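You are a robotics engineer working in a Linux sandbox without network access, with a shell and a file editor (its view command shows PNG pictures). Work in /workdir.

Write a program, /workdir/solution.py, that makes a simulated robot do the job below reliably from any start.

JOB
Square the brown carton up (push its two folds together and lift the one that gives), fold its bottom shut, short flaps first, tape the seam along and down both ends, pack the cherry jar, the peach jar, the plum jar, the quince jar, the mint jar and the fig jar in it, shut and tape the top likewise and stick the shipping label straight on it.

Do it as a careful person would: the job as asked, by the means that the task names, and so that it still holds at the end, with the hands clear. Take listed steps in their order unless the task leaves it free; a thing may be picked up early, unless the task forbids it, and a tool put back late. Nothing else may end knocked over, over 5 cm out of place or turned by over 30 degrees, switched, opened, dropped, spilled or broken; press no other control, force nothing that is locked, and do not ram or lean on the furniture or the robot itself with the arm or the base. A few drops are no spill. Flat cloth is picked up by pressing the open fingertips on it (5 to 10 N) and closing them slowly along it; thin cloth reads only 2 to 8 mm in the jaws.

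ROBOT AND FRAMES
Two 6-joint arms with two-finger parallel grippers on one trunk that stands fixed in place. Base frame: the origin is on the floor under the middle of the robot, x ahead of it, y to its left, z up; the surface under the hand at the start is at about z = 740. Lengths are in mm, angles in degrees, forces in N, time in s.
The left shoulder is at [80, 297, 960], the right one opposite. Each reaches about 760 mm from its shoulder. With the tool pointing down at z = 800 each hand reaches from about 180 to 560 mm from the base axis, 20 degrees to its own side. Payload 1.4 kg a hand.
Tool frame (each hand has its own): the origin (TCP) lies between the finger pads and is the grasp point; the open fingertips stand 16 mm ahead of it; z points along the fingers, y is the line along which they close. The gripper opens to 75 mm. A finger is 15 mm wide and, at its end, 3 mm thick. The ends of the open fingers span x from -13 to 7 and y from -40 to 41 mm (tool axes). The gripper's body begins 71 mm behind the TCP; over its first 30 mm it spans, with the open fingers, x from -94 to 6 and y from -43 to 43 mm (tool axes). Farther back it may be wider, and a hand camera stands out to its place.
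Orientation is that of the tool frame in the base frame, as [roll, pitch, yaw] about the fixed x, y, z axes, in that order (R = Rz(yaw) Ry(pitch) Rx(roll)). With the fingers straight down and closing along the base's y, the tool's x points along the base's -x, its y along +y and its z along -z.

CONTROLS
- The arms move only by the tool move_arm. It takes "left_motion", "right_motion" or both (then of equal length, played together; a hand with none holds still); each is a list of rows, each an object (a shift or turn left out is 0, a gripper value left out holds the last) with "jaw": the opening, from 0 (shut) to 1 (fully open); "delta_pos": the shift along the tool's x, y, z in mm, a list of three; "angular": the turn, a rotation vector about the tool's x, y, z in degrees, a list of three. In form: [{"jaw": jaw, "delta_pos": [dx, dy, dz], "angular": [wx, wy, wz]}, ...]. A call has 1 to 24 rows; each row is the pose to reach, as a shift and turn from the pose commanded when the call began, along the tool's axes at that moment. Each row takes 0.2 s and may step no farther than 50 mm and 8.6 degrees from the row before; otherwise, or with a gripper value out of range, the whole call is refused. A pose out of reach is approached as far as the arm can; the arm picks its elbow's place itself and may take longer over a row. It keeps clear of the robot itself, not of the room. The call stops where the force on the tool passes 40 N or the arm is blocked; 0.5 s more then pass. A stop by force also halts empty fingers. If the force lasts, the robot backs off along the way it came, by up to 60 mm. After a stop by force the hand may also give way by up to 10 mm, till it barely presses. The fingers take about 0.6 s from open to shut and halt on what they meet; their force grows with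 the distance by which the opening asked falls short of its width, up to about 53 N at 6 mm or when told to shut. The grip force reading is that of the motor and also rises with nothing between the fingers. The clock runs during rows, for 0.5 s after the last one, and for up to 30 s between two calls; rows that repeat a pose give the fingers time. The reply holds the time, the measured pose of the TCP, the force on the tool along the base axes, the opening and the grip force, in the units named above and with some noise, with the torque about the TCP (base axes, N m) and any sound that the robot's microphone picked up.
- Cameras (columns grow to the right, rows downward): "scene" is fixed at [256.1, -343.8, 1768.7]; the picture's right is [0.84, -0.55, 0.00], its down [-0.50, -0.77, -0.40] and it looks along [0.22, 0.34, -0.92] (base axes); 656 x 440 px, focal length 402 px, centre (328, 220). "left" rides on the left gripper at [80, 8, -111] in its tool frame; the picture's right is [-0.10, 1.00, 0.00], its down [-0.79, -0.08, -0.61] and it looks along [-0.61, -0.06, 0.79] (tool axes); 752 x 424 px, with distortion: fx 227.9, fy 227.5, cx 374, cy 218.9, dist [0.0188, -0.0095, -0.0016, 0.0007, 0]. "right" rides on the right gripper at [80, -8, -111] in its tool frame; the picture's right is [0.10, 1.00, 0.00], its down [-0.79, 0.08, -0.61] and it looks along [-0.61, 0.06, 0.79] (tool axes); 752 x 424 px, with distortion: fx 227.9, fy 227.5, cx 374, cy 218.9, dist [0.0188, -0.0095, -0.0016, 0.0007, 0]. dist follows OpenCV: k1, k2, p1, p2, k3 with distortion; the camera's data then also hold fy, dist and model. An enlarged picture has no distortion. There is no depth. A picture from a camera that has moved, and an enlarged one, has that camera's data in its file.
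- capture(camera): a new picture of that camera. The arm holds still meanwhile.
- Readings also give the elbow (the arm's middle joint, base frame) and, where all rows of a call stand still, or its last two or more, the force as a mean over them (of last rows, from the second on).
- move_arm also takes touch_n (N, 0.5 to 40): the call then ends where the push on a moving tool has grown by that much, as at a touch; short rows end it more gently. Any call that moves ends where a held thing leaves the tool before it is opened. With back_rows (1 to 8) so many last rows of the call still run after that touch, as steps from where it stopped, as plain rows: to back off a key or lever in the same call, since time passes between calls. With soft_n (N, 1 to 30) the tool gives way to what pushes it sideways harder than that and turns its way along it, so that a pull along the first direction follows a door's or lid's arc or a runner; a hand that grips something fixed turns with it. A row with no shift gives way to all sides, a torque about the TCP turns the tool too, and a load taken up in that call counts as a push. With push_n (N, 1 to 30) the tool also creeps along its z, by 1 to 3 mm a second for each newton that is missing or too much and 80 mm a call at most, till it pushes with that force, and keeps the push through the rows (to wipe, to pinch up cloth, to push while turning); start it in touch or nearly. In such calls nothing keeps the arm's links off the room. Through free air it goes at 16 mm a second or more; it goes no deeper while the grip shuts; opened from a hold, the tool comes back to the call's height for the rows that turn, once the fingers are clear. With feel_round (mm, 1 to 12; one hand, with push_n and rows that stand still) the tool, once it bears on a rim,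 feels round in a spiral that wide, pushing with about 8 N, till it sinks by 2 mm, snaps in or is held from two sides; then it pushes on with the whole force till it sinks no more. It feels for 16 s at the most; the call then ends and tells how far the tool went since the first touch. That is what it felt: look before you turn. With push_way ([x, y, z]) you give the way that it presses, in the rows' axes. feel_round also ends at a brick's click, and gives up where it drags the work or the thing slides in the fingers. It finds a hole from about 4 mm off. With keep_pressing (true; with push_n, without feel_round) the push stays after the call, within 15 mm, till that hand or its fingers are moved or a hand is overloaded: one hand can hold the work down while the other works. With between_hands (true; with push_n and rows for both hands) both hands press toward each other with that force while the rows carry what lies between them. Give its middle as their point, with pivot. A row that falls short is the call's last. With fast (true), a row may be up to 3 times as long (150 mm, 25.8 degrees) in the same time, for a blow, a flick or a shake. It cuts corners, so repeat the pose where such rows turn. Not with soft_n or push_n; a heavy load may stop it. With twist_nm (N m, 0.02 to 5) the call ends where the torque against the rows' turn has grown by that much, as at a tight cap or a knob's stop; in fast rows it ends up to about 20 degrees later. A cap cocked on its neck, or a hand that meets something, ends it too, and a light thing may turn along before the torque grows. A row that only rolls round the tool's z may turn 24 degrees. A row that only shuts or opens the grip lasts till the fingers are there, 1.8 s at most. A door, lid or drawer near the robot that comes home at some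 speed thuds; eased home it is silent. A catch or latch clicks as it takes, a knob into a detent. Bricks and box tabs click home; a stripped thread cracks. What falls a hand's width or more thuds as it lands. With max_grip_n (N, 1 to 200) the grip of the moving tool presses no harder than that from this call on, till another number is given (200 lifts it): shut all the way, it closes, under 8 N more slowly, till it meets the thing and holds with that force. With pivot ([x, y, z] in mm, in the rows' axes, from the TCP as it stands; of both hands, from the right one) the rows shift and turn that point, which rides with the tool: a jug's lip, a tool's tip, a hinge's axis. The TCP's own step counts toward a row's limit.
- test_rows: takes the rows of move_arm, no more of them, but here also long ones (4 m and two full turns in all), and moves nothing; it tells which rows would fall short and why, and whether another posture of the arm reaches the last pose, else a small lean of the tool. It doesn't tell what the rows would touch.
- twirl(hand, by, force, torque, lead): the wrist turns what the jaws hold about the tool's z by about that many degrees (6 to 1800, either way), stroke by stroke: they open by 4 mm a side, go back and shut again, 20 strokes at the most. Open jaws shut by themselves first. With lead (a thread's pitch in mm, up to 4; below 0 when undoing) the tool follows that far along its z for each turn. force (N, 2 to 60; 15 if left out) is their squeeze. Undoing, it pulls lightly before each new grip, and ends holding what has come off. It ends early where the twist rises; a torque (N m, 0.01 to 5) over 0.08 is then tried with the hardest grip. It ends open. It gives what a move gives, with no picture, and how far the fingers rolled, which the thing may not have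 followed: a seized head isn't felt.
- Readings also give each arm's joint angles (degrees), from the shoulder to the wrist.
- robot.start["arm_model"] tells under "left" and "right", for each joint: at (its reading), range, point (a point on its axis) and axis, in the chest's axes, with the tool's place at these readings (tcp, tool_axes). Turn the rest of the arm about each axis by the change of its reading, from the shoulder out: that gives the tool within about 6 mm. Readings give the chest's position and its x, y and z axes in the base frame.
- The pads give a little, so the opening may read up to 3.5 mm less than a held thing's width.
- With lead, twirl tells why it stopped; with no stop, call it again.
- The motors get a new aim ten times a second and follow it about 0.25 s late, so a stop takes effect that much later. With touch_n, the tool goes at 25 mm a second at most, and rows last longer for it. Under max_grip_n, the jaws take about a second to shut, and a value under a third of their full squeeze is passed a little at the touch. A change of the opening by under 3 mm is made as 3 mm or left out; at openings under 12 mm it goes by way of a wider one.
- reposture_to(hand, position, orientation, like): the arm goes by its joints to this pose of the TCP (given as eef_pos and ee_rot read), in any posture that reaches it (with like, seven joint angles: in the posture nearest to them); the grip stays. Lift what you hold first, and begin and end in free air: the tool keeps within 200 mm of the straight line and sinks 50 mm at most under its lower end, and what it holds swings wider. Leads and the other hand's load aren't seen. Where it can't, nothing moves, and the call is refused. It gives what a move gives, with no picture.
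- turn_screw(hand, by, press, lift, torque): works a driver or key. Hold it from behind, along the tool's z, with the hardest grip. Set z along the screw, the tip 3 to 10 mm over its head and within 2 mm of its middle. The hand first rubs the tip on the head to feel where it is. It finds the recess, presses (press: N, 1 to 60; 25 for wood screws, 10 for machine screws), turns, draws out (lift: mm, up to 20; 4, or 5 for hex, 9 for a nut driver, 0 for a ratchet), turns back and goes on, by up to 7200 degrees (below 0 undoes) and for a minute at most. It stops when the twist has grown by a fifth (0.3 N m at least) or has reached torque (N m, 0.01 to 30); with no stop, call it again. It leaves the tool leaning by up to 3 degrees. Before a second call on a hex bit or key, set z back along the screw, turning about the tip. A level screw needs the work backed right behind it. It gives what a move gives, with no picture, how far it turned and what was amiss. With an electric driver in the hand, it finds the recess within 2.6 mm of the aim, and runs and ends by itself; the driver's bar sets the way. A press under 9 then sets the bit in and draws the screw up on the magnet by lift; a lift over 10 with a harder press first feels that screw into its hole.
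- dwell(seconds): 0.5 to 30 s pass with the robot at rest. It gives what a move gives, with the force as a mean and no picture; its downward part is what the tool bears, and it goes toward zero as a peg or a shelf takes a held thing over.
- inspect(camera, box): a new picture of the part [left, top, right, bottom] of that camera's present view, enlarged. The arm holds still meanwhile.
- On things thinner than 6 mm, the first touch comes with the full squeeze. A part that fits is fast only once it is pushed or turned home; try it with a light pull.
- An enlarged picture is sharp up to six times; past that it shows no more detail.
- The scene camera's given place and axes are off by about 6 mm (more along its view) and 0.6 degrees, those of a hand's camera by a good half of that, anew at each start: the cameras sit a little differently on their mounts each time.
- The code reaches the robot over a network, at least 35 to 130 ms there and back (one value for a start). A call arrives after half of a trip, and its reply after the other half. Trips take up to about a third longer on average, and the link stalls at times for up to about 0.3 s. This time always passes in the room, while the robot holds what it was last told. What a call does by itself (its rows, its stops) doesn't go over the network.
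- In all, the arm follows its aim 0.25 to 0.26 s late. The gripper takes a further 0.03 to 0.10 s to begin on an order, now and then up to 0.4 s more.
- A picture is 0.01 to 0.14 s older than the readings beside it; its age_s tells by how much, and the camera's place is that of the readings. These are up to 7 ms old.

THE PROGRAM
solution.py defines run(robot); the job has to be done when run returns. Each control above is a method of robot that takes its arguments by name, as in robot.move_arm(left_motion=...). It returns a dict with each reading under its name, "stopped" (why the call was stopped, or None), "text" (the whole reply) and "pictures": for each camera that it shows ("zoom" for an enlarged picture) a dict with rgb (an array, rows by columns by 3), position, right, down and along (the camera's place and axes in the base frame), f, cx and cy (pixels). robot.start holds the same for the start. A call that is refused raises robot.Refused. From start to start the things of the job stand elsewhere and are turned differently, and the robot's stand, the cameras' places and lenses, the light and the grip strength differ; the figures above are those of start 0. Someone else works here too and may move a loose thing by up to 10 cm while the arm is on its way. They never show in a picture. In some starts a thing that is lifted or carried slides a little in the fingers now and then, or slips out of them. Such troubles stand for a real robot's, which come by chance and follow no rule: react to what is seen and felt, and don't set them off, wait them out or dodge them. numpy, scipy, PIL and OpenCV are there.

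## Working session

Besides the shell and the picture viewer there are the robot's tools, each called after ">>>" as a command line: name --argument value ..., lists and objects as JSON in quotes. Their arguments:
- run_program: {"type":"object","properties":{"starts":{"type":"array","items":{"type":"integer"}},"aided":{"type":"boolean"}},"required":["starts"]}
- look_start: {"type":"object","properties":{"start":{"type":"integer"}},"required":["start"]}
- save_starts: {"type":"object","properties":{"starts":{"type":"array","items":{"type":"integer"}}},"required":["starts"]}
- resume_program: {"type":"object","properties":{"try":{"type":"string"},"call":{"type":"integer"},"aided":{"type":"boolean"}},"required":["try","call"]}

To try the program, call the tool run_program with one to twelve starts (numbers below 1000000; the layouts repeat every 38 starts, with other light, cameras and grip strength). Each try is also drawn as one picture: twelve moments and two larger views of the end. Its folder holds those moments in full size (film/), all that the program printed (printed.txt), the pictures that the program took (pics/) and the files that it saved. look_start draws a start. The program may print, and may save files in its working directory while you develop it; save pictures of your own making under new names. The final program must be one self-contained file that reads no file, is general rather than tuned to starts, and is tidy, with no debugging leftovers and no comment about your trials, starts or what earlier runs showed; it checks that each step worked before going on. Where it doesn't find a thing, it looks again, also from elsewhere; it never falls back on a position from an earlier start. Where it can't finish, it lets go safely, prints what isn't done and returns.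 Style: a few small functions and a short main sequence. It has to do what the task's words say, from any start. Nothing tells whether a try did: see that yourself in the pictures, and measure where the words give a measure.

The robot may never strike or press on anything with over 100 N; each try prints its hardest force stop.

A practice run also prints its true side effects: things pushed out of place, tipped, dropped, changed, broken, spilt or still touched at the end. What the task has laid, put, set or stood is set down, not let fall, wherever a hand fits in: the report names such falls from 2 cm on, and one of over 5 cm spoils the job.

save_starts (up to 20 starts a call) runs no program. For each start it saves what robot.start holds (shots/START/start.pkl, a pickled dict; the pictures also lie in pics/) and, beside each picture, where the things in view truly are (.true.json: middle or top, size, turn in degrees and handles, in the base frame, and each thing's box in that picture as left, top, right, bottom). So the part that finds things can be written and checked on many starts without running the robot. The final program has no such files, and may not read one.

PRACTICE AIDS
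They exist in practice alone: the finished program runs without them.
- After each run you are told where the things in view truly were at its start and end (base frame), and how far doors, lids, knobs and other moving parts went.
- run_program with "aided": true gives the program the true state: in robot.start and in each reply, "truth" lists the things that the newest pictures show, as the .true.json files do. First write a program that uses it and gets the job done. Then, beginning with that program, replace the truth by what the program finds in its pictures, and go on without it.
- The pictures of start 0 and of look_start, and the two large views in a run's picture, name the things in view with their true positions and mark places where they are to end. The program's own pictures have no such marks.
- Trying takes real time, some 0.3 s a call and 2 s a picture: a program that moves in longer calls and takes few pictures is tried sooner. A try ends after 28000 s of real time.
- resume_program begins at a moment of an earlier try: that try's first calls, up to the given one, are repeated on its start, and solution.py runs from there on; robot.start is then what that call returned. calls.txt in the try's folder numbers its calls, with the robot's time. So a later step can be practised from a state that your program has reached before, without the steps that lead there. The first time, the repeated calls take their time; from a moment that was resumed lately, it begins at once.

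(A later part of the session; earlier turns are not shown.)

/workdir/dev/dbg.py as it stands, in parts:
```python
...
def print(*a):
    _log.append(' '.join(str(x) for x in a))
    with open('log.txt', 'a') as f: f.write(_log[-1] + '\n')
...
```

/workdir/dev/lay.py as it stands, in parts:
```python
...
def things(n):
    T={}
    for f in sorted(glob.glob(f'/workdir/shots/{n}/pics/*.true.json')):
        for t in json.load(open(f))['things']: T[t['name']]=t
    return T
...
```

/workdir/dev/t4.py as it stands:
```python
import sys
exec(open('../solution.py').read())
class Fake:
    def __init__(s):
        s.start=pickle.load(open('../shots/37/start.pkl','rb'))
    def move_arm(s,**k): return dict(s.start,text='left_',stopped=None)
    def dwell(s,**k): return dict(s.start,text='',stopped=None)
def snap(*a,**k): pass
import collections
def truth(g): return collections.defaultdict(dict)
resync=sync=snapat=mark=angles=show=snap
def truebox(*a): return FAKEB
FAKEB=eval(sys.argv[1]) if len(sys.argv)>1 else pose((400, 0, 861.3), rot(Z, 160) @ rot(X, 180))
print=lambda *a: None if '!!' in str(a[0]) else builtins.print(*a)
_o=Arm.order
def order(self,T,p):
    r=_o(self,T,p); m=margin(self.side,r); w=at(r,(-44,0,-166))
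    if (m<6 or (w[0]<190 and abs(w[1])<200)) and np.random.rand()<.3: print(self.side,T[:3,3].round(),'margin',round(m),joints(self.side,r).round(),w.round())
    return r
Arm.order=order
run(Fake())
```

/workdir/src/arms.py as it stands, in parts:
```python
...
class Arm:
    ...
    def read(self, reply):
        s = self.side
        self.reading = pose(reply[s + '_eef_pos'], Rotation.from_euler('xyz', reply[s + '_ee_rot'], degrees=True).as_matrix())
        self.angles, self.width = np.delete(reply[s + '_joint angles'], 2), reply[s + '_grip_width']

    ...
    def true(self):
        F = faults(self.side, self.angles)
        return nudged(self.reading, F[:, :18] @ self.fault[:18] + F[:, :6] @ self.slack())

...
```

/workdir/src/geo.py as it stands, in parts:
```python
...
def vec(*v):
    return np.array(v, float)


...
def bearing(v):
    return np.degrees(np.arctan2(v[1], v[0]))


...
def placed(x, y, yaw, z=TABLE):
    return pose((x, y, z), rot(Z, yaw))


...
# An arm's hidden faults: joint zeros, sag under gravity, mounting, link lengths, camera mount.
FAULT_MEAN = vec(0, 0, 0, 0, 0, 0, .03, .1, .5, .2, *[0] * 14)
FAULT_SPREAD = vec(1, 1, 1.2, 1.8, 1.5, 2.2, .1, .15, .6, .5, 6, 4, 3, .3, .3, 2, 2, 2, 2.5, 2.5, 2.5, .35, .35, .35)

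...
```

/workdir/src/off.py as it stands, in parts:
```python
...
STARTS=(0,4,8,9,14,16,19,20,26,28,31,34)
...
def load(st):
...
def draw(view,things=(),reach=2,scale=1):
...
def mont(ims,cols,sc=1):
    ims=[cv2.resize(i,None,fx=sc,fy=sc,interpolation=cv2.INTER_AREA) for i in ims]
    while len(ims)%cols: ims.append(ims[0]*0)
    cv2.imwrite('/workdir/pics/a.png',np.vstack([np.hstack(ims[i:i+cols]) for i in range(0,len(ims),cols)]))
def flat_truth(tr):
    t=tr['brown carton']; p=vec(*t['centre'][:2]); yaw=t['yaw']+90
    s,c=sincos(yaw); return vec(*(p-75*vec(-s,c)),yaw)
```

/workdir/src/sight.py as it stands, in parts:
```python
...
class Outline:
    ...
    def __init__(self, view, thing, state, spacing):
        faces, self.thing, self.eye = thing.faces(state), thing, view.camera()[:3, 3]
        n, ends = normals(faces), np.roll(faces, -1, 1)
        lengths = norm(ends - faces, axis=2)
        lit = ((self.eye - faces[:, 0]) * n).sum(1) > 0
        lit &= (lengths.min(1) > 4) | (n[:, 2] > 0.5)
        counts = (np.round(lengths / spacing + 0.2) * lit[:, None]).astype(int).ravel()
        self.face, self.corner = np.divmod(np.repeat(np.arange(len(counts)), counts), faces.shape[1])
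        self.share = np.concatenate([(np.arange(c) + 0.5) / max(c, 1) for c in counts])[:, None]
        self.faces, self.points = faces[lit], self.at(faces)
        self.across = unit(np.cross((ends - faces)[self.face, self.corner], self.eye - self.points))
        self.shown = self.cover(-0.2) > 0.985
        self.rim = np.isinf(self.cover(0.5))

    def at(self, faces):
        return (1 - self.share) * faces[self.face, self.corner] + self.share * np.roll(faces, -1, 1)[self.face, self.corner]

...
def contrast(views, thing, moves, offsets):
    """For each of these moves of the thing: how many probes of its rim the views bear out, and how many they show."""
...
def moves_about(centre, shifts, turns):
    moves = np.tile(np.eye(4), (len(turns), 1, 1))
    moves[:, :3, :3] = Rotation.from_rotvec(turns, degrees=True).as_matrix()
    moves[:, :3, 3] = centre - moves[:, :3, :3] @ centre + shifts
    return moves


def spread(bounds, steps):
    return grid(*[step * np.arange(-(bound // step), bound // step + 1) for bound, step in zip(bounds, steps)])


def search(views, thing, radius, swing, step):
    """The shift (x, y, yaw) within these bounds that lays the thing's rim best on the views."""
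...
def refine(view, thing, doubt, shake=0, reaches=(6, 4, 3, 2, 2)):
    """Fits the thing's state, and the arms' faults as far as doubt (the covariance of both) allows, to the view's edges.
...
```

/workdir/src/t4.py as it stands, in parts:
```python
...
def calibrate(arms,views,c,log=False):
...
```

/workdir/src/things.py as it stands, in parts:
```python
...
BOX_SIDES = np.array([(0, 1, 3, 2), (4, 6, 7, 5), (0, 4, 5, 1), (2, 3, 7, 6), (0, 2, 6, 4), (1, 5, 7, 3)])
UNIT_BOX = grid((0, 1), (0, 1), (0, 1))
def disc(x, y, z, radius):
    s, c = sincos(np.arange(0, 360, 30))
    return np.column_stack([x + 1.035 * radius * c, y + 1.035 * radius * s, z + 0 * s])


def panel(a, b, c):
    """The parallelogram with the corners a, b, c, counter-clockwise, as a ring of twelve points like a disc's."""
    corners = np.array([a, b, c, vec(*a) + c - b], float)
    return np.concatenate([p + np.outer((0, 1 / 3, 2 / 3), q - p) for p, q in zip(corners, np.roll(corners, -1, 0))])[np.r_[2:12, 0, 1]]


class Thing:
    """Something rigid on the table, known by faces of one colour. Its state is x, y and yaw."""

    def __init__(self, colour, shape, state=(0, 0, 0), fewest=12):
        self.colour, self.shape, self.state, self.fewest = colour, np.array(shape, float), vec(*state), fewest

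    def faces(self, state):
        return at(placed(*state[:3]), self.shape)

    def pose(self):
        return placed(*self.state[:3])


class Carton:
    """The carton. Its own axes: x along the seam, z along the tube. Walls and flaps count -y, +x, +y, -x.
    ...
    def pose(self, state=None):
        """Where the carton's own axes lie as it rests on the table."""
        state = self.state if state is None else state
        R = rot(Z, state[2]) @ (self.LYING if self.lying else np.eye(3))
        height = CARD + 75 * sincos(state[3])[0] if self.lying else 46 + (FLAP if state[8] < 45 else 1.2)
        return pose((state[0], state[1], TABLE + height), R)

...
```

View /workdir/start0/pics/000_scene.png

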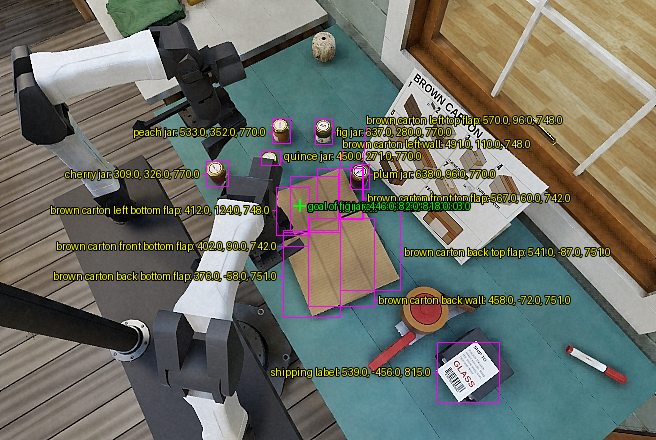

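```bash
cd /workdir; cat dev/lay.py; ls pics | head -50; ls shots/0 shots/0/pics; python3 -c "
import json;t=json.load(open('shots/0/pics/000_scene.true.json'));print(json.dumps(t)[:3500])"
```

```text
import json,glob,pickle,cv2,numpy as np
def things(n):
    T={}
    for f in sorted(glob.glob(f'/workdir/shots/{n}/pics/*.true.json')):
        for t in json.load(open(f))['things']: T[t['name']]=t
    return T
def orth(p,z=740,x=(100,900),y=(-650,650),mm=4):
    xs=np.arange(x[1],x[0],-mm); ys=np.arange(y[1],y[0],-mm)
    P=np.stack(np.broadcast_arrays(xs[:,None],ys[None,:],z),-1).astype(float)-p['position']
    d=P@np.array(p['along'])
    u=p['cx']+p['f']*(P@np.array(p['right']))/d; v=p['cy']+p['f']*(P@np.array(p['down']))/d
    return cv2.remap(p['rgb'][:,:,::-1].copy(),u.astype('f4'),v.astype('f4'),cv2.INTER_LINEAR)
if __name__=='__main__':
    ims=[]
    for n in range(38):
        s=pickle.load(open(f'/workdir/shots/{n}/start.pkl','rb')); T=things(n)
        im=orth(s['pictures']['scene'],mm=5); px=lambda c:(int((650-c[1])/5),int((900-c[0])/5))
        for k,t in T.items():
            if 'jar' in k and 'centre' in t: cv2.circle(im,px(t['centre']),5,(0,0,255),1)
        for x in (300,500,700): cv2.line(im,px((x,-20)),px((x,20)),(255,255,0),1)
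        cv2.putText(im,str(n),(3,14),0,.5,(0,255,255),1); ims.append(im)
    ims+=[ims[0]*0]*4
    cv2.imwrite('/workdir/pics/a.png',np.vstack([np.hstack(ims[i:i+6]) for i in range(0,42,6)]))
a.png
b.png
m0.png
m1.png
m2.png
m3.png
m4.png
m5.png
m6.png
shots/0:
pics
start.pkl

shots/0/pics:
000_left.json
000_left.png
000_left.true.json
000_right.json
000_right.png
000_right.true.json
000_scene.json
000_scene.png
000_scene.true.json
{"time_s": 0.0, "things": [{"name": "cherry jar", "centre": [309.0, 326.0, 770.0], "size": [50.0, 50.0, 61.0], "yaw": 97.0, "tilt": 0, "foot_top_z": [740.0, 801.0], "box": [206, 161, 228, 186]}, {"name": "brown carton inside", "top": [446.0, 82.0, 818.0], "size": [208.0, 138.0], "yaw": -100.0}, {"name": "peach jar", "centre": [533.0, 352.0, 770.0], "size": [50.0, 50.0, 61.0], "yaw": -122.0, "tilt": 0, "foot_top_z": [740.0, 801.0], "box": [272, 118, 290, 143]}, {"name": "plum jar", "centre": [638.0, 96.0, 770.0], "size": [50.0, 50.0, 61.0], "yaw": 178.0, "tilt": 0, "foot_top_z": [740.0, 801.0], "box": [350, 164, 369, 189]}, {"name": "quince jar", "centre": [450.0, 271.0, 770.0], "size": [50.0, 50.0, 61.0], "yaw": -102.0, "tilt": 0, "foot_top_z": [740.0, 801.0], "box": [261, 151, 280, 165]}, {"name": "mint jar", "centre": [346.0, 230.0, 770.0], "size": [50.0, 50.0, 61.0], "yaw": -161.0, "tilt": 0, "foot_top_z": [740.0, 801.0]}, {"name": "fig jar", "centre": [637.0, 280.0, 770.0], "size": [50.0, 50.0, 61.0], "yaw": -55.0, "tilt": 0, "foot_top_z": [740.0, 801.0], "box": [315, 119, 332, 144]}, {"name": "shipping label", "centre": [539.0, -456.0, 815.0], "size": [76.0, 114.0, 0.0], "yaw": -91.0, "tilt": 0, "foot_top_z": [814.0, 816.0], "box": [437, 342, 499, 402]}, {"name": "brown carton back bottom flap", "centre": [376.0, -58.0, 751.0], "handles":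 [[340.0, -87.0, 751.0]], "moves": "turns", "axis": [-0.18, -0.98, 0.0], "pivot": [413.0, -64.0, 751.0], "now": 0.0, "shut_open": [90.0, 0.0], "box": [283, 232, 340, 317]}, {"name": "brown carton front bottom flap", "centre": [402.0, 90.0, 742.0], "handles": [[379.0, 130.0, 742.0]], "moves": "turns", "axis": [0.18, 0.98, 0.0], "pivot": [440.0, 83.0, 742.0], "now": 0.0, "shut_open": [90.0, 0.0], "box": [283, 230, 308, 246]}, {"name": "brown carton back wall", "centre": [458.0, -72.0, 751.0], "moves": "turns", "axis": [-0.98, 0.18, 0.0], "pivot": [439.0, -181.0, 749.0], "now": 178.0, "shut_open": [90.0, 0.0], "box": [308, 218, 374, 306]}, {"name": "brown carton left bottom flap", "centre": [412.0, 124.0, 748.0], "handles": [[379.0, 106.0, 749.0]], "moves": "turns", "axis": [-0.18, -0.98, 0.03], "pivot": [450.0, 117.0, 748.0], "now": 0.0, "shut_open": [90.0, 0.0], "box": [276, 187, 309, 235]}, {"name": "brown carton left wall", "centre": [491.0, 110.0, 748.0], "moves": "turns", "axis": [-0.98, 0.18, 0.0], "pivot": [478.0, 36.0, 749.0], "now": 2.0, "shut_open": [90.0, 0.0], "box": [290, 176, 338, 230]}, {"name": "brown carton back top flap", "centre": [541.0, -87.0, 751.0], "handles": [[570.0, -92.0, 751.0]], "moves": "turns", "axis": [0.18, 0.98, 0.0], "pivot": [503.0, -80.0, 751.0], "now": 0.0, "shut_open": [90.0, 0.0], "box": [340, 210, 400, 290]}, {"name": "brown carton front top flap", "centre": [567.0, 60.0, 742.0], "handles": [[597.0, 55.0, 742.0]], "moves": "turns", "axis": [-0.18, -0.98, 0.0], "pivot": [530.0, 67.0, 742.0], "now": 0.0, "shut_open": [90.0, 0.0], "box": [339, 168, 363, 219]}, {"name": "brown carton left top flap", "centre": [570.0, 96.0, 748.0], "handles": [[599.0, 90.0, 748.0]], "moves": "turns", "axis": [0.18, 0.98, -0.03], "pivot": [532.0, 102.0, 748.0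], "now": 0.0, "shut_open": [90.0, 0.0], "box": [317, 168, 362, 218]}]}
```

```bash
cd /workdir/dev; python3 lay.py; python3 - <<'E'
from lay import *
names={}
for n in range(38):
    T=things(n)
    for k in T:
        if 'carton' not in k: names[k]=names.get(k,0)+1
print(names)
E
ls /workdir/runs | tail -30; tail -30 /workdir/runs/058_start0/printed.txt; ls /workdir/runs/058_start0
```

```text
{'cherry jar': 38, 'peach jar': 38, 'plum jar': 38, 'quince jar': 38, 'mint jar': 38, 'fig jar': 38, 'shipping label': 38, 'red tape gun': 8, 'label feeder': 3}
040_start37
041_start37
042_start37
043_start37
044_start37
045_start37
046_start37
047_start37
048_start37
049_start37
050_start37
051_start37
052_start37
053_start37
054_start37
055_start37
056_start37
057_start37
058_start0
058_start14
058_start16
058_start19
058_start20
058_start26
058_start28
058_start31
058_start34
058_start4
058_start8
058_start9
78.3
calls.txt
film
film.png
pics
printed.txt
solution.py
views.pkl
```

View /workdir/pics/a.png

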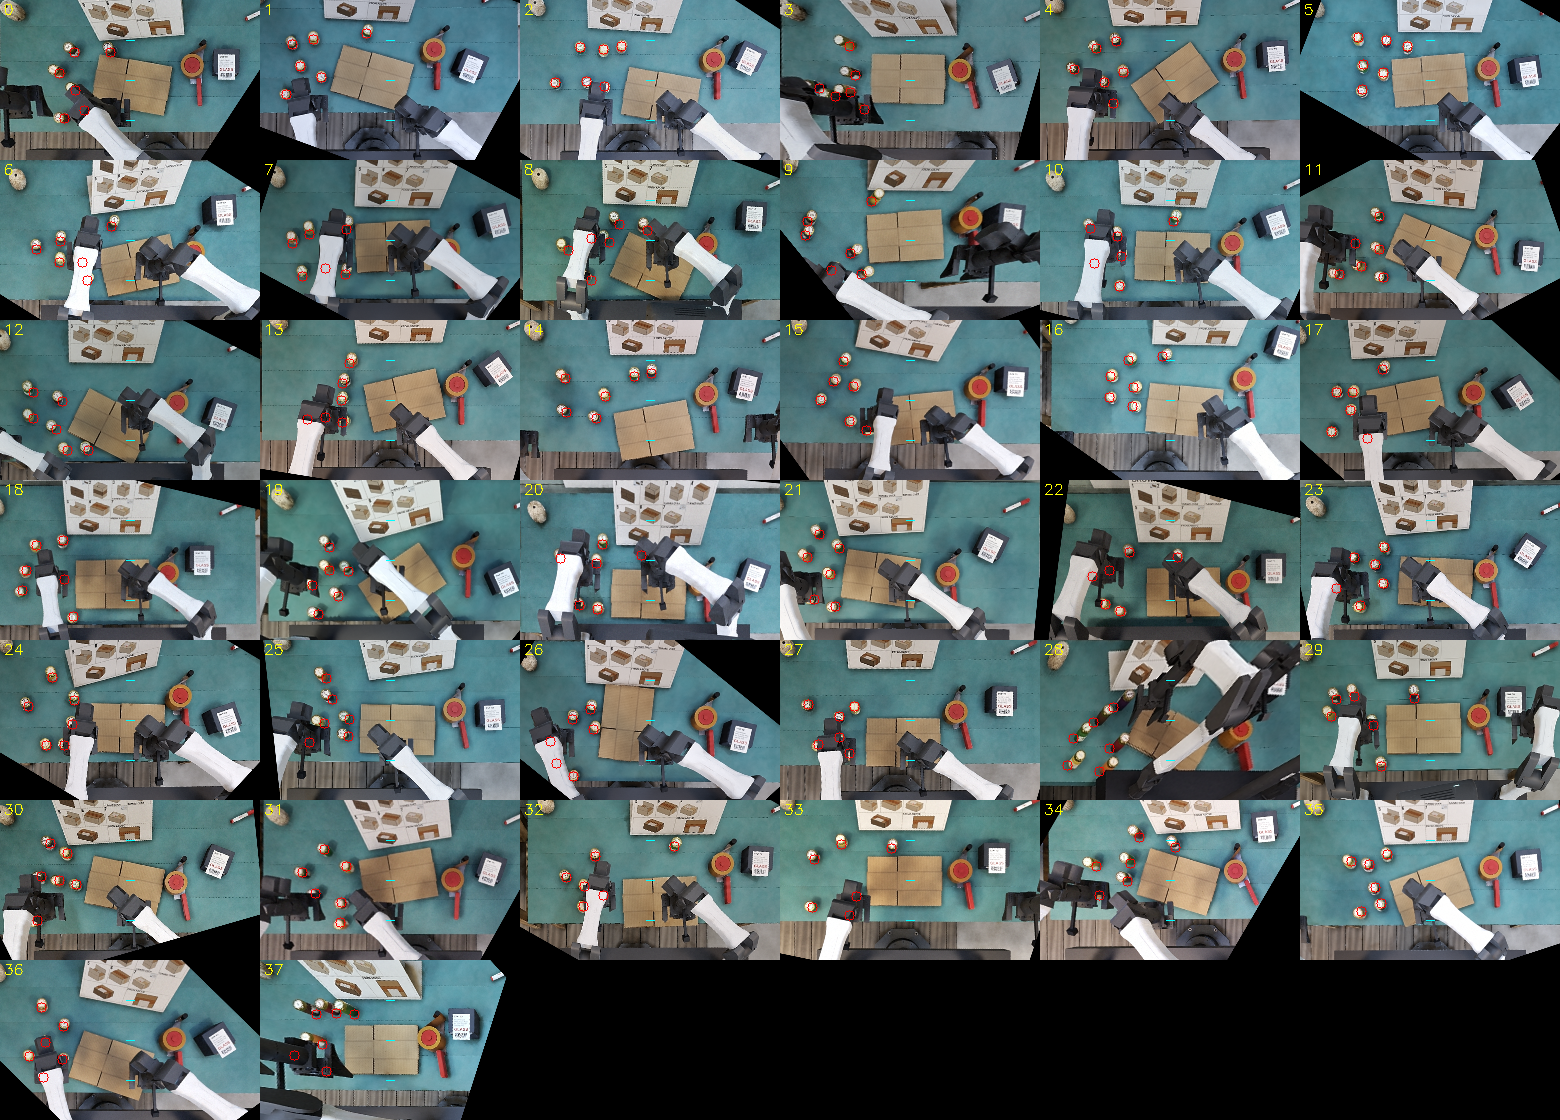

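```bash
cd /workdir/src; export OMP_NUM_THREADS=1; cat > t11.py <<'E'
__name__='y'; exec(open('t4.py').read())
ims=[]
for st in (0,16):
    arms,views,tr=load(st); c=Carton((420,30,0,178,*[0]*8))
    c.state[:3]+=search(views[:1],c,200,90,14); calibrate(arms,views[:9]+views[12:19],c)
    print(st,{k:(v['centre'],v.get('yaw'),v.get('size')) for k,v in tr.items() if 'carton' not in k and 'jar' not in k and 'centre' in v})
    ims+=[draw(views[k]) for k in (19,20,21)]
mont([ims[i] for i in (0,3,1,4,2,5)],2,0.95)
E
python3 t11.py
```

```text
0 {'shipping label': ([539.0, -456.0, 815.0], -91.0, [76.0, 114.0, 0.0]), 'red tape gun': ([518.0, -309.0, 769.0], 3.0, [307.0, 125.0, 58.0]), 'label feeder': ([565.0, -456.0, 777.0], -91.0, [120.0, 118.0, 75.0])}
16 {'shipping label': ([751.0, -509.0, 815.0], -107.0, [76.0, 114.0, 0.0]), 'red tape gun': ([565.0, -344.0, 769.0], 6.0, [307.0, 125.0, 58.0])}
```

View /workdir/pics/a.png

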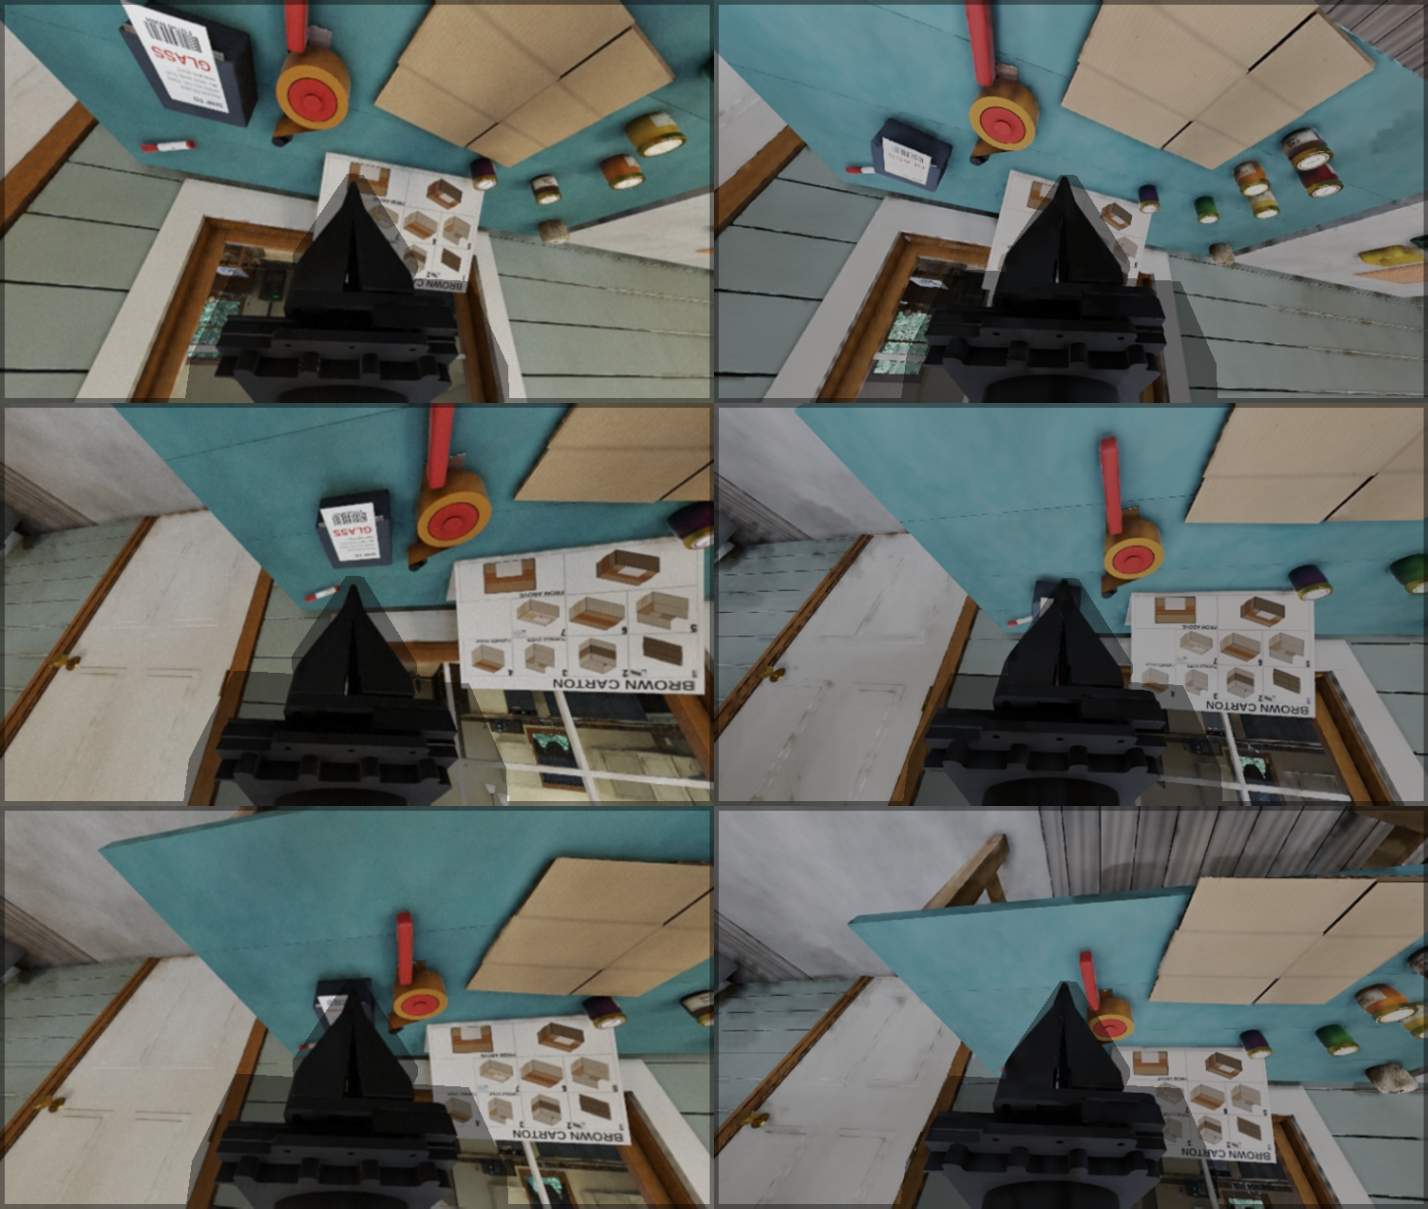

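```bash
cd /workdir/src; export OMP_NUM_THREADS=1
python3 - <<'E'
s=open('geo.py').read()
s=s.replace("FAULT_MEAN = vec(0, 0, 0, 0, 0, 0, .03, .1, .5, .2, *[0] * 14)","FAULT_MEAN = vec(0, 0, -.4, 0, .2, 0, .04, .07, .6, .35, *[0] * 5, -.5, -.8, 0, 0, 0, 1, 0, 0, 0)")
s=s.replace("FAULT_SPREAD = vec(1, 1, 1.2, 1.8, 1.5, 2.2, .1, .15, .6, .5, 6, 4, 3, .3, .3, 2, 2, 2, 2.5, 2.5, 2.5, .35, .35, .35)","FAULT_SPREAD = vec(.8, .8, 1, 2.2, 1.4, 2.8, .05, .12, .35, .3, 5, 4, 3, .3, .3, 1.6, 1.6, 1.5, 3.4, 2.6, 3.6, .35, .3, .3)")
open('geo.py','w').write(s)
s=open('sight.py').read()
s=s.replace("lit &= (lengths.min(1) > 4) | (n[:, 2] > 0.5)","lit &= (lengths[:, :2].min(1) > 4) | (n[:, 2] > 0.5)")
open('sight.py','w').write(s)
s=open('things.py').read()
a=s.index('def panel'); b=s.index('class Thing')
s=s[:a]+'''def block(low, high):
    return (vec(*low) + UNIT_BOX * (vec(*high) - low))[BOX_SIDES]


'''+s[b:]
s=s.replace("np.array(shape, float), vec(*state), fewest","np.array([np.pad(face, ((0, 12 - len(face)), (0, 0)), 'edge') for face in shape], float), vec(*state), fewest")
open('things.py','w').write(s)
E
cat > cache.py <<'E'
__name__='y'; exec(open('t4.py').read())
out={}
for st in STARTS:
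    arms,views,tr=load(st); c=Carton((420,30,0,178,*[0]*8))
    c.state[:3]+=search(views[:1],c,200,90,14); calibrate(arms,views[:9]+views[12:19],c,True)
    out[st]=({s:arms[s].fault for s in SIDES},c.state)
pickle.dump(out,open('cal.pkl','wb'))
E
python3 cache.py
cat >> off.py <<'E'
def loadc(st):
    arms,views,tr=load(st); f,s=pickle.load(open('/workdir/src/cal.pkl','rb'))[st]
    for k in SIDES: arms[k].fault=f[k]
    c=Carton(s); return arms,views,tr,c,placed(*c.state[:3])@inv(placed(*flat_truth(tr)))
def fitall(views,t,sd,reaches=(6,4,3,2,2),ok=.4):
    n=len(t.state); d=np.zeros((n+48,n+48)); d[:n,:n]=np.diag(vec(*sd)**2); S=[]
    for v in views:
        x,a,sup=refine(v,t,d,0,reaches); S.append(round(float(sup),2))
        if sup>ok: t.state=t.state+x[:n]; d=a
    return S,np.sqrt(d.diagonal()[:n])
E
cat > t12.py <<'E'
exec(open('off.py').read())
class Gun(Thing):
    def __init__(s,st): s.colour,s.state,s.fewest='red',vec(*st),12
    def faces(s,p):
        return at(placed(*p[:3]),Thing('red',[*block((-65,-p[3],p[4]),(p[5],p[3],p[6])),disc(p[7],p[8],p[9],p[10])]).shape)
for st in STARTS:
    arms,views,tr,c,B=loadc(st)
    t=tr.get('red tape gun')
    if not t: continue
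    G=B@placed(*t['centre'][:2],t['yaw'],0)@pose((-93.7,-19,0)); s0=vec(*G[:2,3],bearing(G[:3,0]))
    g=Gun((*s0,11,8,68,38,126,26,56,33))
    for k in range(2): S,sd=fitall(views[12:],g,(5,5,2,2,5,6,5,5,5,4,3))
    print(st,at(inv(G),(*g.state[:2],0))[:2],(g.state[2]-s0[2]).round(1),g.state[3:],S)
print(sd)
mont([draw(views[k],[g],scale=2)[100:600,300:1200] for k in (19,20)],1)
E
python3 t12.py
```

```text
0.99/3[0.99, 0.63] 0.90/2 0.95/6 1.00/5 0.87/13 0.99/7 0.94/3 0.85/3 0.90/4 0.99/2 0.97/3 0.99/2 1.00/1 1.00/3 0.87/1 0.98/5
0.96/2[0.96, 0.48] 1.00/2 0.98/5 0.96/1 0.94/12 0.98/2 0.97/1 0.88/5 0.95/1 0.91/2 0.91/6 0.87/4 1.00/3 0.79/7 0.85/6 0.85/6
0.88/1[0.88, 0.69] 0.98/2 0.90/1 0.85/1 0.79/4 0.98/1 0.93/8 0.96/2 0.98/9 0.90/3 0.95/7 0.92/2 0.96/1 1.00/3 0.99/3 0.94/4
1.00/2[1.0, 0.64] 0.99/12 0.83/7 1.00/4 0.91/3 0.99/2 0.99/5 0.93/3 0.99/2 0.99/4 1.00/6 0.99/1 1.00/1 0.90/1 0.98/2 0.95/2
0.99/1[0.99, 0.59] 0.95/1 0.98/4 1.00/5 0.90/6 1.00/2 0.93/0 0.95/5 0.86/6 0.95/2 1.00/1 0.98/3 0.99/2 1.00/3 0.95/4 0.96/5
0.96/1[0.96, 0.58] 0.91/3 0.95/2 0.95/3 0.77/20 0.98/5 0.78/1 0.86/2 0.84/2 1.00/3 0.97/4 0.85/3 0.98/1 0.99/4 0.96/2 0.99/3
0.98/1[0.98, 0.5] 0.99/4 0.94/5 0.98/1 0.90/2 0.99/2 0.98/2 0.94/4 0.96/2 1.00/2 0.99/6 0.97/1 0.99/2 0.99/3 0.92/2 0.99/1
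0.99/4[0.99, 0.6] 0.95/1 0.95/4 1.00/0 0.93/7 0.99/2 0.99/1 0.98/3 0.85/7 0.87/5 0.90/5 0.98/2 0.92/5 0.98/2 0.82/1 0.85/5
0.91/4[0.91, 0.66] 0.99/9 0.94/17 0.89/5 0.82/4 0.98/1 0.85/8 0.80/19 0.94/8 0.99/4 0.97/5 0.97/2 0.98/2 0.99/1 0.97/2 0.98/7
0.99/2[0.99, 0.66] 0.87/3 0.88/5 0.90/4 0.75/8 0.97/2 0.99/3 0.90/4 0.88/4 0.89/9 0.78/7 0.93/1 1.00/7 0.99/1 0.89/6 0.85/5
0.65/15[0.45, 0.65] 1.00/6[0.75, 1.0] 0.87/15 0.95/5 0.88/10 0.99/6 0.90/16 0.79/2 0.93/5 1.00/6 1.00/4 0.85/19 1.00/1 0.99/3 0.82/7 0.97/5
1.00/3[1.0, 0.71] 0.93/4 0.88/6 0.85/4 0.84/2 1.00/6 0.93/3 0.80/7 0.85/1 1.00/4 0.94/7 0.98/1 0.98/2 1.00/4 0.88/1 0.99/3
0 [-2.8  3.9] 0.0 [ 10.2  16.1  72.4  43.5 131.3  27.2  54.3  37.3] [0.0, 0.93, 0.0, 0.8, 0.0, 0.88, 0.0, 1.0, 0.97, 0.86]
4 [-1.3  5.9] 0.8 [ 10.   18.9  74.1  46.8 134.   25.9  55.3  37.1] [0.0, 0.86, 0.0, 0.76, 0.0, 0.88, 0.0, 1.0, 0.98, 0.88]
8 [4.5 2.4] 0.5 [ 10.2  14.6  62.5  42.6 123.1  26.   52.6  37.6] [0.0, 0.96, 0.0, 0.9, 0.0, 0.97, 0.0, 1.0, 1.0, 0.99]
9 [4.3 2.7] -0.7 [ 10.1  15.2  62.4  43.7 121.9  27.   53.2  37.6] [0.0, 0.9, 0.0, 0.71, 0.33, 0.95, 0.0, 0.96, 0.94, 0.98]
14 [6.  3.9] 0.6 [ 10.3  14.8  64.6  42.7 123.   26.8  54.5  37.1] [0.0, 0.92, 0.0, 0.87, 0.0, 0.85, 0.0, 0.98, 0.98, 0.96]
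16 [3.6 1.4] -0.4 [ 10.3  12.4  63.4  40.7 123.3  26.8  50.7  37.6] [0.0, 0.91, 0.0, 0.93, 0.0, 0.88, 0.0, 1.0, 1.0, 0.99]
19 [4.4 1.9] -0.4 [ 10.7  15.   64.7  42.6 124.1  27.9  54.   37.6] [0.0, 0.94, 0.0, 0.98, 0.0, 1.0, 0.0, 1.0, 1.0, 0.98]
20 [6.5 3.1] 0.8 [  9.6  15.8  67.   45.2 127.4  26.4  55.4  37.3] [0.52, 0.96, 0.6, 0.83, 0.0, 0.84, 0.73, 0.92, 0.15, 0.95]
26 [3.6 4.9] -0.7 [ 10.6  14.2  63.1  41.9 122.3  26.5  52.8  37.7] [0.0, 0.96, 0.0, 0.88, 0.0, 0.96, 0.0, 0.98, 0.94, 0.95]
28 [6.1 1.3] 0.1 [ 10.3  13.8  57.3  41.4 125.5  28.   55.2  37.2] [0.0, 0.87, 0.58, 0.91, 0.0, 0.86, 0.0, 1.0, 1.0, 0.93]
31 [-3.4  2.2] 0.1 [ 10.4  16.4  77.7  43.5 137.1  27.6  54.3  37.4] [0.0, 0.95, 0.0, 0.86, 0.0, 0.85, 0.0, 0.97, 0.31, 0.87]
34 [4.1 5.7] -0.1 [ 10.1  16.7  65.5  44.4 124.7  26.4  54.2  37.1] [0.0, 0.89, 0.0, 0.87, 0.0, 1.0, 0.0, 1.0, 0.99, 0.93]
[1.  1.  0.3 0.2 1.3 1.  1.2 1.  0.7 1.1 0.2]
```

View /workdir/pics/a.png

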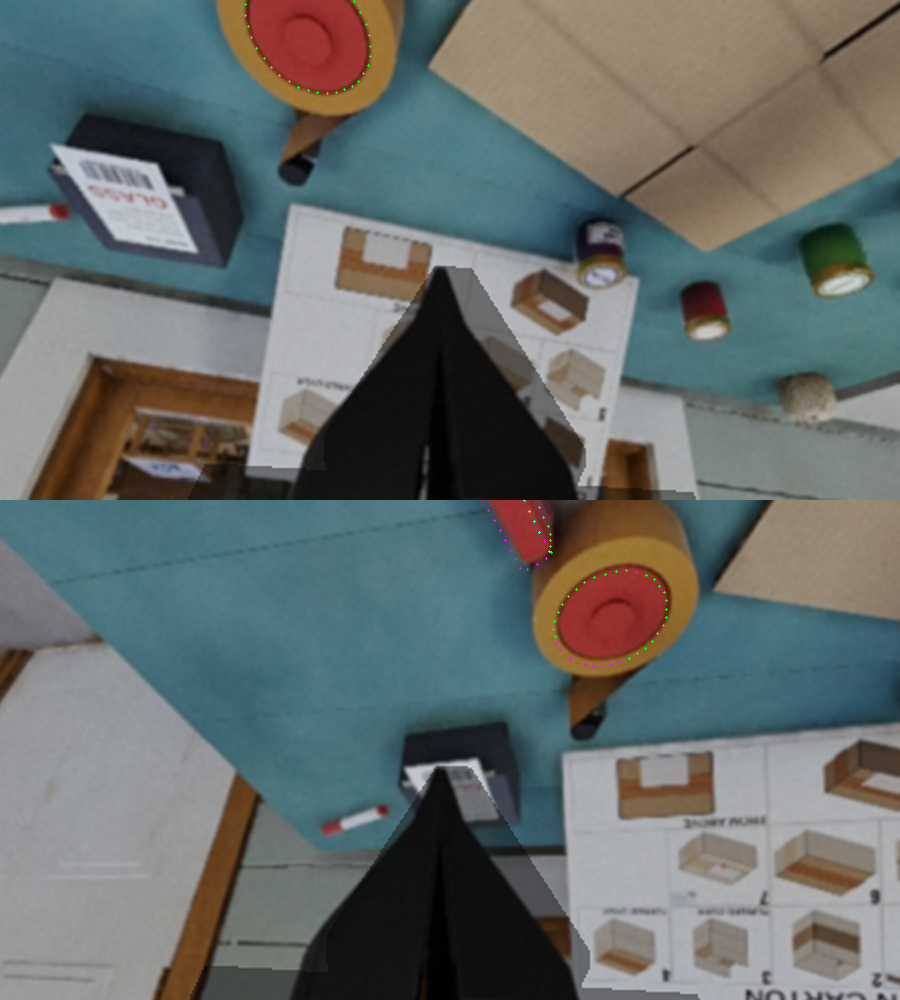

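```bash
cd /workdir/src; export OMP_NUM_THREADS=1
cat > t13.py <<'E'
exec(open('off.py').read())
def jar(p=(450,0)): return Thing('white',[disc(0,0,LID,19.7)],(*p,0),8)
HUB=disc(0,0,54,37.4)
def gun(st): return Thing('red',[HUB,*block((-188,-37.3,14.5),(-59.5,-16.7,43))],st,30)
def label(st): return Thing('white',block((-57,-38,74),(57,38,75))[5:],st,25)
def board(st): return Thing('white',[[(0,210,0),(0,-210,0),(135,-210,265),(135,210,265)]],st,40)
def peaks(views,thing,shifts,offsets,count,apart):
    borne,shown=contrast(views,thing,moves_about(vec(*thing.state[:2],0),shifts*(1,1,0),shifts*Z),offsets)
    score=borne/(shown+shown.max()/8); out=[]
    for _ in range(count):
        k=score.argmax(); out.append(np.r_[thing.state[:3]+shifts[k],score[k]]); score[norm(shifts[:,:2]-shifts[k,:2],axis=1)<apart]=-1
    return np.array(out)
np.set_printoptions(precision=2)
for st in STARTS:
    arms,views,tr,c,B=loadc(st); t0=time.time()
    V=[views[k] for k in (0,1,9,10,11,19,20,21)]
    P=peaks(V,jar(),spread((320,650,0),(5,5,1)),(4,6),8,45); t1=time.time()
    T=np.array([at(B,t['centre'])[:2] for k,t in tr.items() if 'jar' in k])
    print(st,P[:,3],norm(P[:6,None,:2]-T,axis=2).min(0).round(),round(t1-t0,1))
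    H=peaks(V,Thing('red',[HUB],(450,0,0)),spread((320,650,0),(8,8,1)),(6,10),2,80)
    G=peaks(V,gun(H[0,:3]),spread((8,8,180),(4,4,2)),(5,9),1,80)[0]; t2=time.time()
    Lb=peaks(V,label((560,0,0)),spread((300,650,84),(10,10,12)),(6,12),2,80); t3=time.time()
    Bd=peaks(V,board((680,0,0)),spread((220,300,40),(14,20,5)),(12,25),2,80); t4=time.time()
    g,l,b=gun(G[:3]),label(Lb[0,:3]),board(Bd[0,:3])
    for x in (g,l,b): S,sd=fitall(V,x,(10,10,5)); print('   ',x.state.round(),S)
    t=tr['shipping label']; print('   ',H[:,3],G[3].round(2),Lb[:,3],Bd[:,3],at(B,t['centre'])[:2].round(),t['yaw']+90,np.round([t2-t1,t3-t2,t4-t3],1))
E
python3 t13.py
```

```text
0 [0.59 0.55 0.51 0.5  0.46 0.45 0.29 0.28] [2. 1. 5. 2. 3. 4.] 2.0
    [ 550. -298.    3.] [0.96, 0.87, 0.95, 0.0, 0.0, 1.0, 1.0, 0.94]
    [ 535. -454.   -0.] [1.0, 0.0, 0.97, 0.0, 0.0, 1.0, 1.0, 0.48]
    [701. -47.   4.] [0.92, 0.89, 0.67, 0.77, 0.77, 0.81, 0.79, 0.8]
    [0.61 0.19] 0.68 [0.51 0.27] [0.59 0.36] [ 539. -458.] -1.0 [ 2.5 14.9  3.5]
4 [0.59 0.53 0.5  0.5  0.43 0.31 0.28 0.27] [ 4.  4. 10.  5.  5.  4.] 1.6
    [ 579. -294.    8.] [0.94, 1.0, 0.98, 0.0, 0.0, 1.0, 1.0, 1.0]
    [ 576. -481.    4.] [0.0, 0.0, 0.98, 0.0, 0.0, 1.0, 1.0, 0.6]
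    [764.  80.   1.] [0.93, 0.99, 0.89, 0.81, 0.83, 0.77, 0.87, 0.8]
    [0.68 0.22] 0.7 [0.45 0.26] [0.62 0.37] [ 572. -487.] 4.0 [ 2.4 16.8  3.7]
8 [0.53 0.49 0.45 0.45 0.43 0.42 0.28 0.28] [9. 2. 6. 4. 2. 5.] 1.8
    [ 447. -291.   17.] [0.94, 0.2, 0.83, 0.0, 0.0, 0.73, 1.0, 0.96]
    [ 555. -508.   -3.] [1.0, 0.0, 1.0, 0.0, 0.0, 0.44, 1.0, 1.0]
    [659.  -3.  -2.] [1.0, 1.0, 0.74, 0.88, 0.79, 0.81, 0.94, 0.84]
    [0.61 0.22] 0.63 [0.38 0.23] [0.63 0.35] [ 563. -513.] -4.0 [ 2.5 13.6  3.3]
9 [0.52 0.5  0.49 0.47 0.45 0.41 0.29 0.27] [3. 1. 8. 6. 3. 9.] 1.9
    [ 578. -235.    7.] [0.94, 1.0, 0.96, 0.0, 0.0, 0.97, 0.97, 0.96]
    [ 549. -400.   -7.] [1.0, 1.0, 0.97, 0.0, 0.0, 1.0, 1.0, 0.92]
    [742.  14.  -1.] [0.98, 0.99, 0.71, 0.93, 0.76, 0.77, 0.97, 0.81]
    [0.78 0.23] 0.78 [0.7  0.24] [0.61 0.36] [ 555. -399.] -7.0 [ 2.4 15.7  3.3]
14 [0.62 0.52 0.52 0.47 0.44 0.38 0.24 0.24] [6. 8. 7. 6. 5. 2.] 1.8
    [ 511. -263.    9.] [0.96, 1.0, 0.95, 0.0, 0.0, 0.98, 0.97, 0.97]
    [ 537. -440.  -13.] [1.0, 0.0, 1.0, 0.0, 0.0, 1.0, 1.0, 0.04]
    [714.  -8.   1.] [1.0, 0.97, 0.75, 0.84, 0.75, 0.82, 0.8, 0.72]
    [0.69 0.24] 0.7 [0.7  0.23] [0.54 0.32] [ 539. -446.] -13.0 [ 2.4 14.8  3.2]
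16 [0.56 0.55 0.55 0.49 0.37 0.27 0.21 0.2 ] [ 3.  4. 12.  1. 10.  3.] 1.9
    [ 586. -335.    6.] [0.89, 0.87, 0.95, 0.0, 0.0, 1.0, 0.98, 0.97]
    [ 737. -495.  -18.] [0.0, 0.0, 0.94, 0.0, 0.0, 0.41, 0.0, 0.0]
    [ 767. -106.   -1.] [0.91, 0.86, 0.7, 0.88, 0.77, 0.87, 0.79, 0.78]
    [0.69 0.2 ] 0.72 [0.44 0.24] [0.53 0.3 ] [ 744. -511.] -17.0 [ 2.6 16.4  3.6]
19 [0.51 0.46 0.42 0.41 0.34 0.29 0.28 0.25] [3. 8. 7. 9. 2. 7.] 2.0
    [ 476. -352.   -2.] [0.98, 0.43, 0.94, 0.0, 0.0, 1.0, 1.0, 0.98]
    [ 343. -544.   24.] [1.0, 0.0, 0.0, 0.0, 0.0, 0.0, 1.0, 1.0]
    [619. -56.  15.] [0.97, 0.99, 0.78, 0.85, 0.71, 0.79, 1.0, 0.87]
    [0.58 0.28] 0.62 [0.32 0.25] [0.57 0.35] [ 346. -544.] 24.0 [ 2.4 14.1  2.9]
20 [0.62 0.61 0.47 0.41 0.39 0.39 0.39 0.28] [99.  5.  6.  8.  8.  6.] 1.8
    [ 367. -239.    3.] [0.95, 0.57, 0.23, 0.0, 0.0, 0.43, 0.37, 0.97]
    [ 374. -474.  -20.] [1.0, 0.0, 0.0, 0.0, 0.0, 0.0, 1.0, 1.0]
    [571. -37.  -0.] [0.97, 0.87, 0.76, 0.79, 0.9, 0.77, 0.91, 0.75]
    [0.7  0.25] 0.75 [0.49 0.26] [0.64 0.36] [ 371. -477.] -19.0 [ 2.5 15.7  3.5]
26 [0.51 0.5  0.48 0.4  0.37 0.36 0.29 0.24] [6. 3. 4. 6. 6. 6.] 1.8
    [ 506. -243.    4.] [0.98, 0.83, 0.97, 0.0, 0.0, 0.98, 0.92, 0.91]
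    [ 398. -398.  -12.] [1.0, 0.0, 0.2, 0.0, 0.0, 0.08, 0.58, 1.0]
    [679. 122.  -3.] [0.91, 0.89, 0.75, 0.72, 0.68, 0.81, 0.63, 0.78]
    [0.7  0.35] 0.67 [0.61 0.26] [0.58 0.32] [ 405. -399.] -12.0 [ 2.4 14.4  3.5]
28 [0.47 0.44 0.44 0.43 0.41 0.36 0.32 0.29] [5. 5. 5. 5. 5. 4.] 2.1
    [ 393. -258.   11.] [0.91, 0.8, 0.9, 0.0, 0.0, 0.77, 0.63, 1.0]
    [ 589. -399.   -5.] [0.04, 1.0, 1.0, 0.0, 0.0, 1.0, 1.0, 0.32]
    [646. 108.   3.] [0.9, 1.0, 0.84, 0.79, 0.79, 0.76, 0.8, 0.92]
    [0.54 0.25] 0.59 [0.61 0.26] [0.62 0.36] [ 591. -404.] -4.0 [ 2.8 16.7  3.1]
31 [0.53 0.46 0.46 0.42 0.42 0.41 0.24 0.23] [3. 1. 2. 5. 4. 3.] 1.9
    [ 508. -304.   -3.] [0.96, 0.23, 0.98, 0.0, 0.0, 0.97, 0.98, 0.92]
    [ 535. -477.  -19.] [0.98, 0.0, 0.92, 0.0, 0.0, 1.0, 1.0, 0.64]
    [704. -92.   9.] [0.83, 0.98, 0.78, 0.78, 0.71, 0.85, 1.0, 0.83]
    [0.66 0.24] 0.62 [0.53 0.23] [0.58 0.38] [ 536. -480.] -18.0 [ 2.6 16.1  3.3]
34 [0.62 0.57 0.55 0.51 0.45 0.31 0.28 0.27] [4. 2. 3. 1. 5. 2.] 1.8
    [ 516. -331.   25.] [0.96, 0.13, 0.9, 0.0, 0.0, 1.0, 0.99, 0.94]
    [ 699. -471.    5.] [0.0, 0.08, 0.98, 0.0, 0.0, 1.0, 1.0, 0.0]
    [ 727. -145.    3.] [0.88, 0.79, 0.73, 0.75, 0.72, 0.87, 0.78, 0.78]
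    [0.7  0.33] 0.68 [0.47 0.25] [0.56 0.31] [ 706. -477.] 5.0 [ 2.5 16.6  3.6]
```

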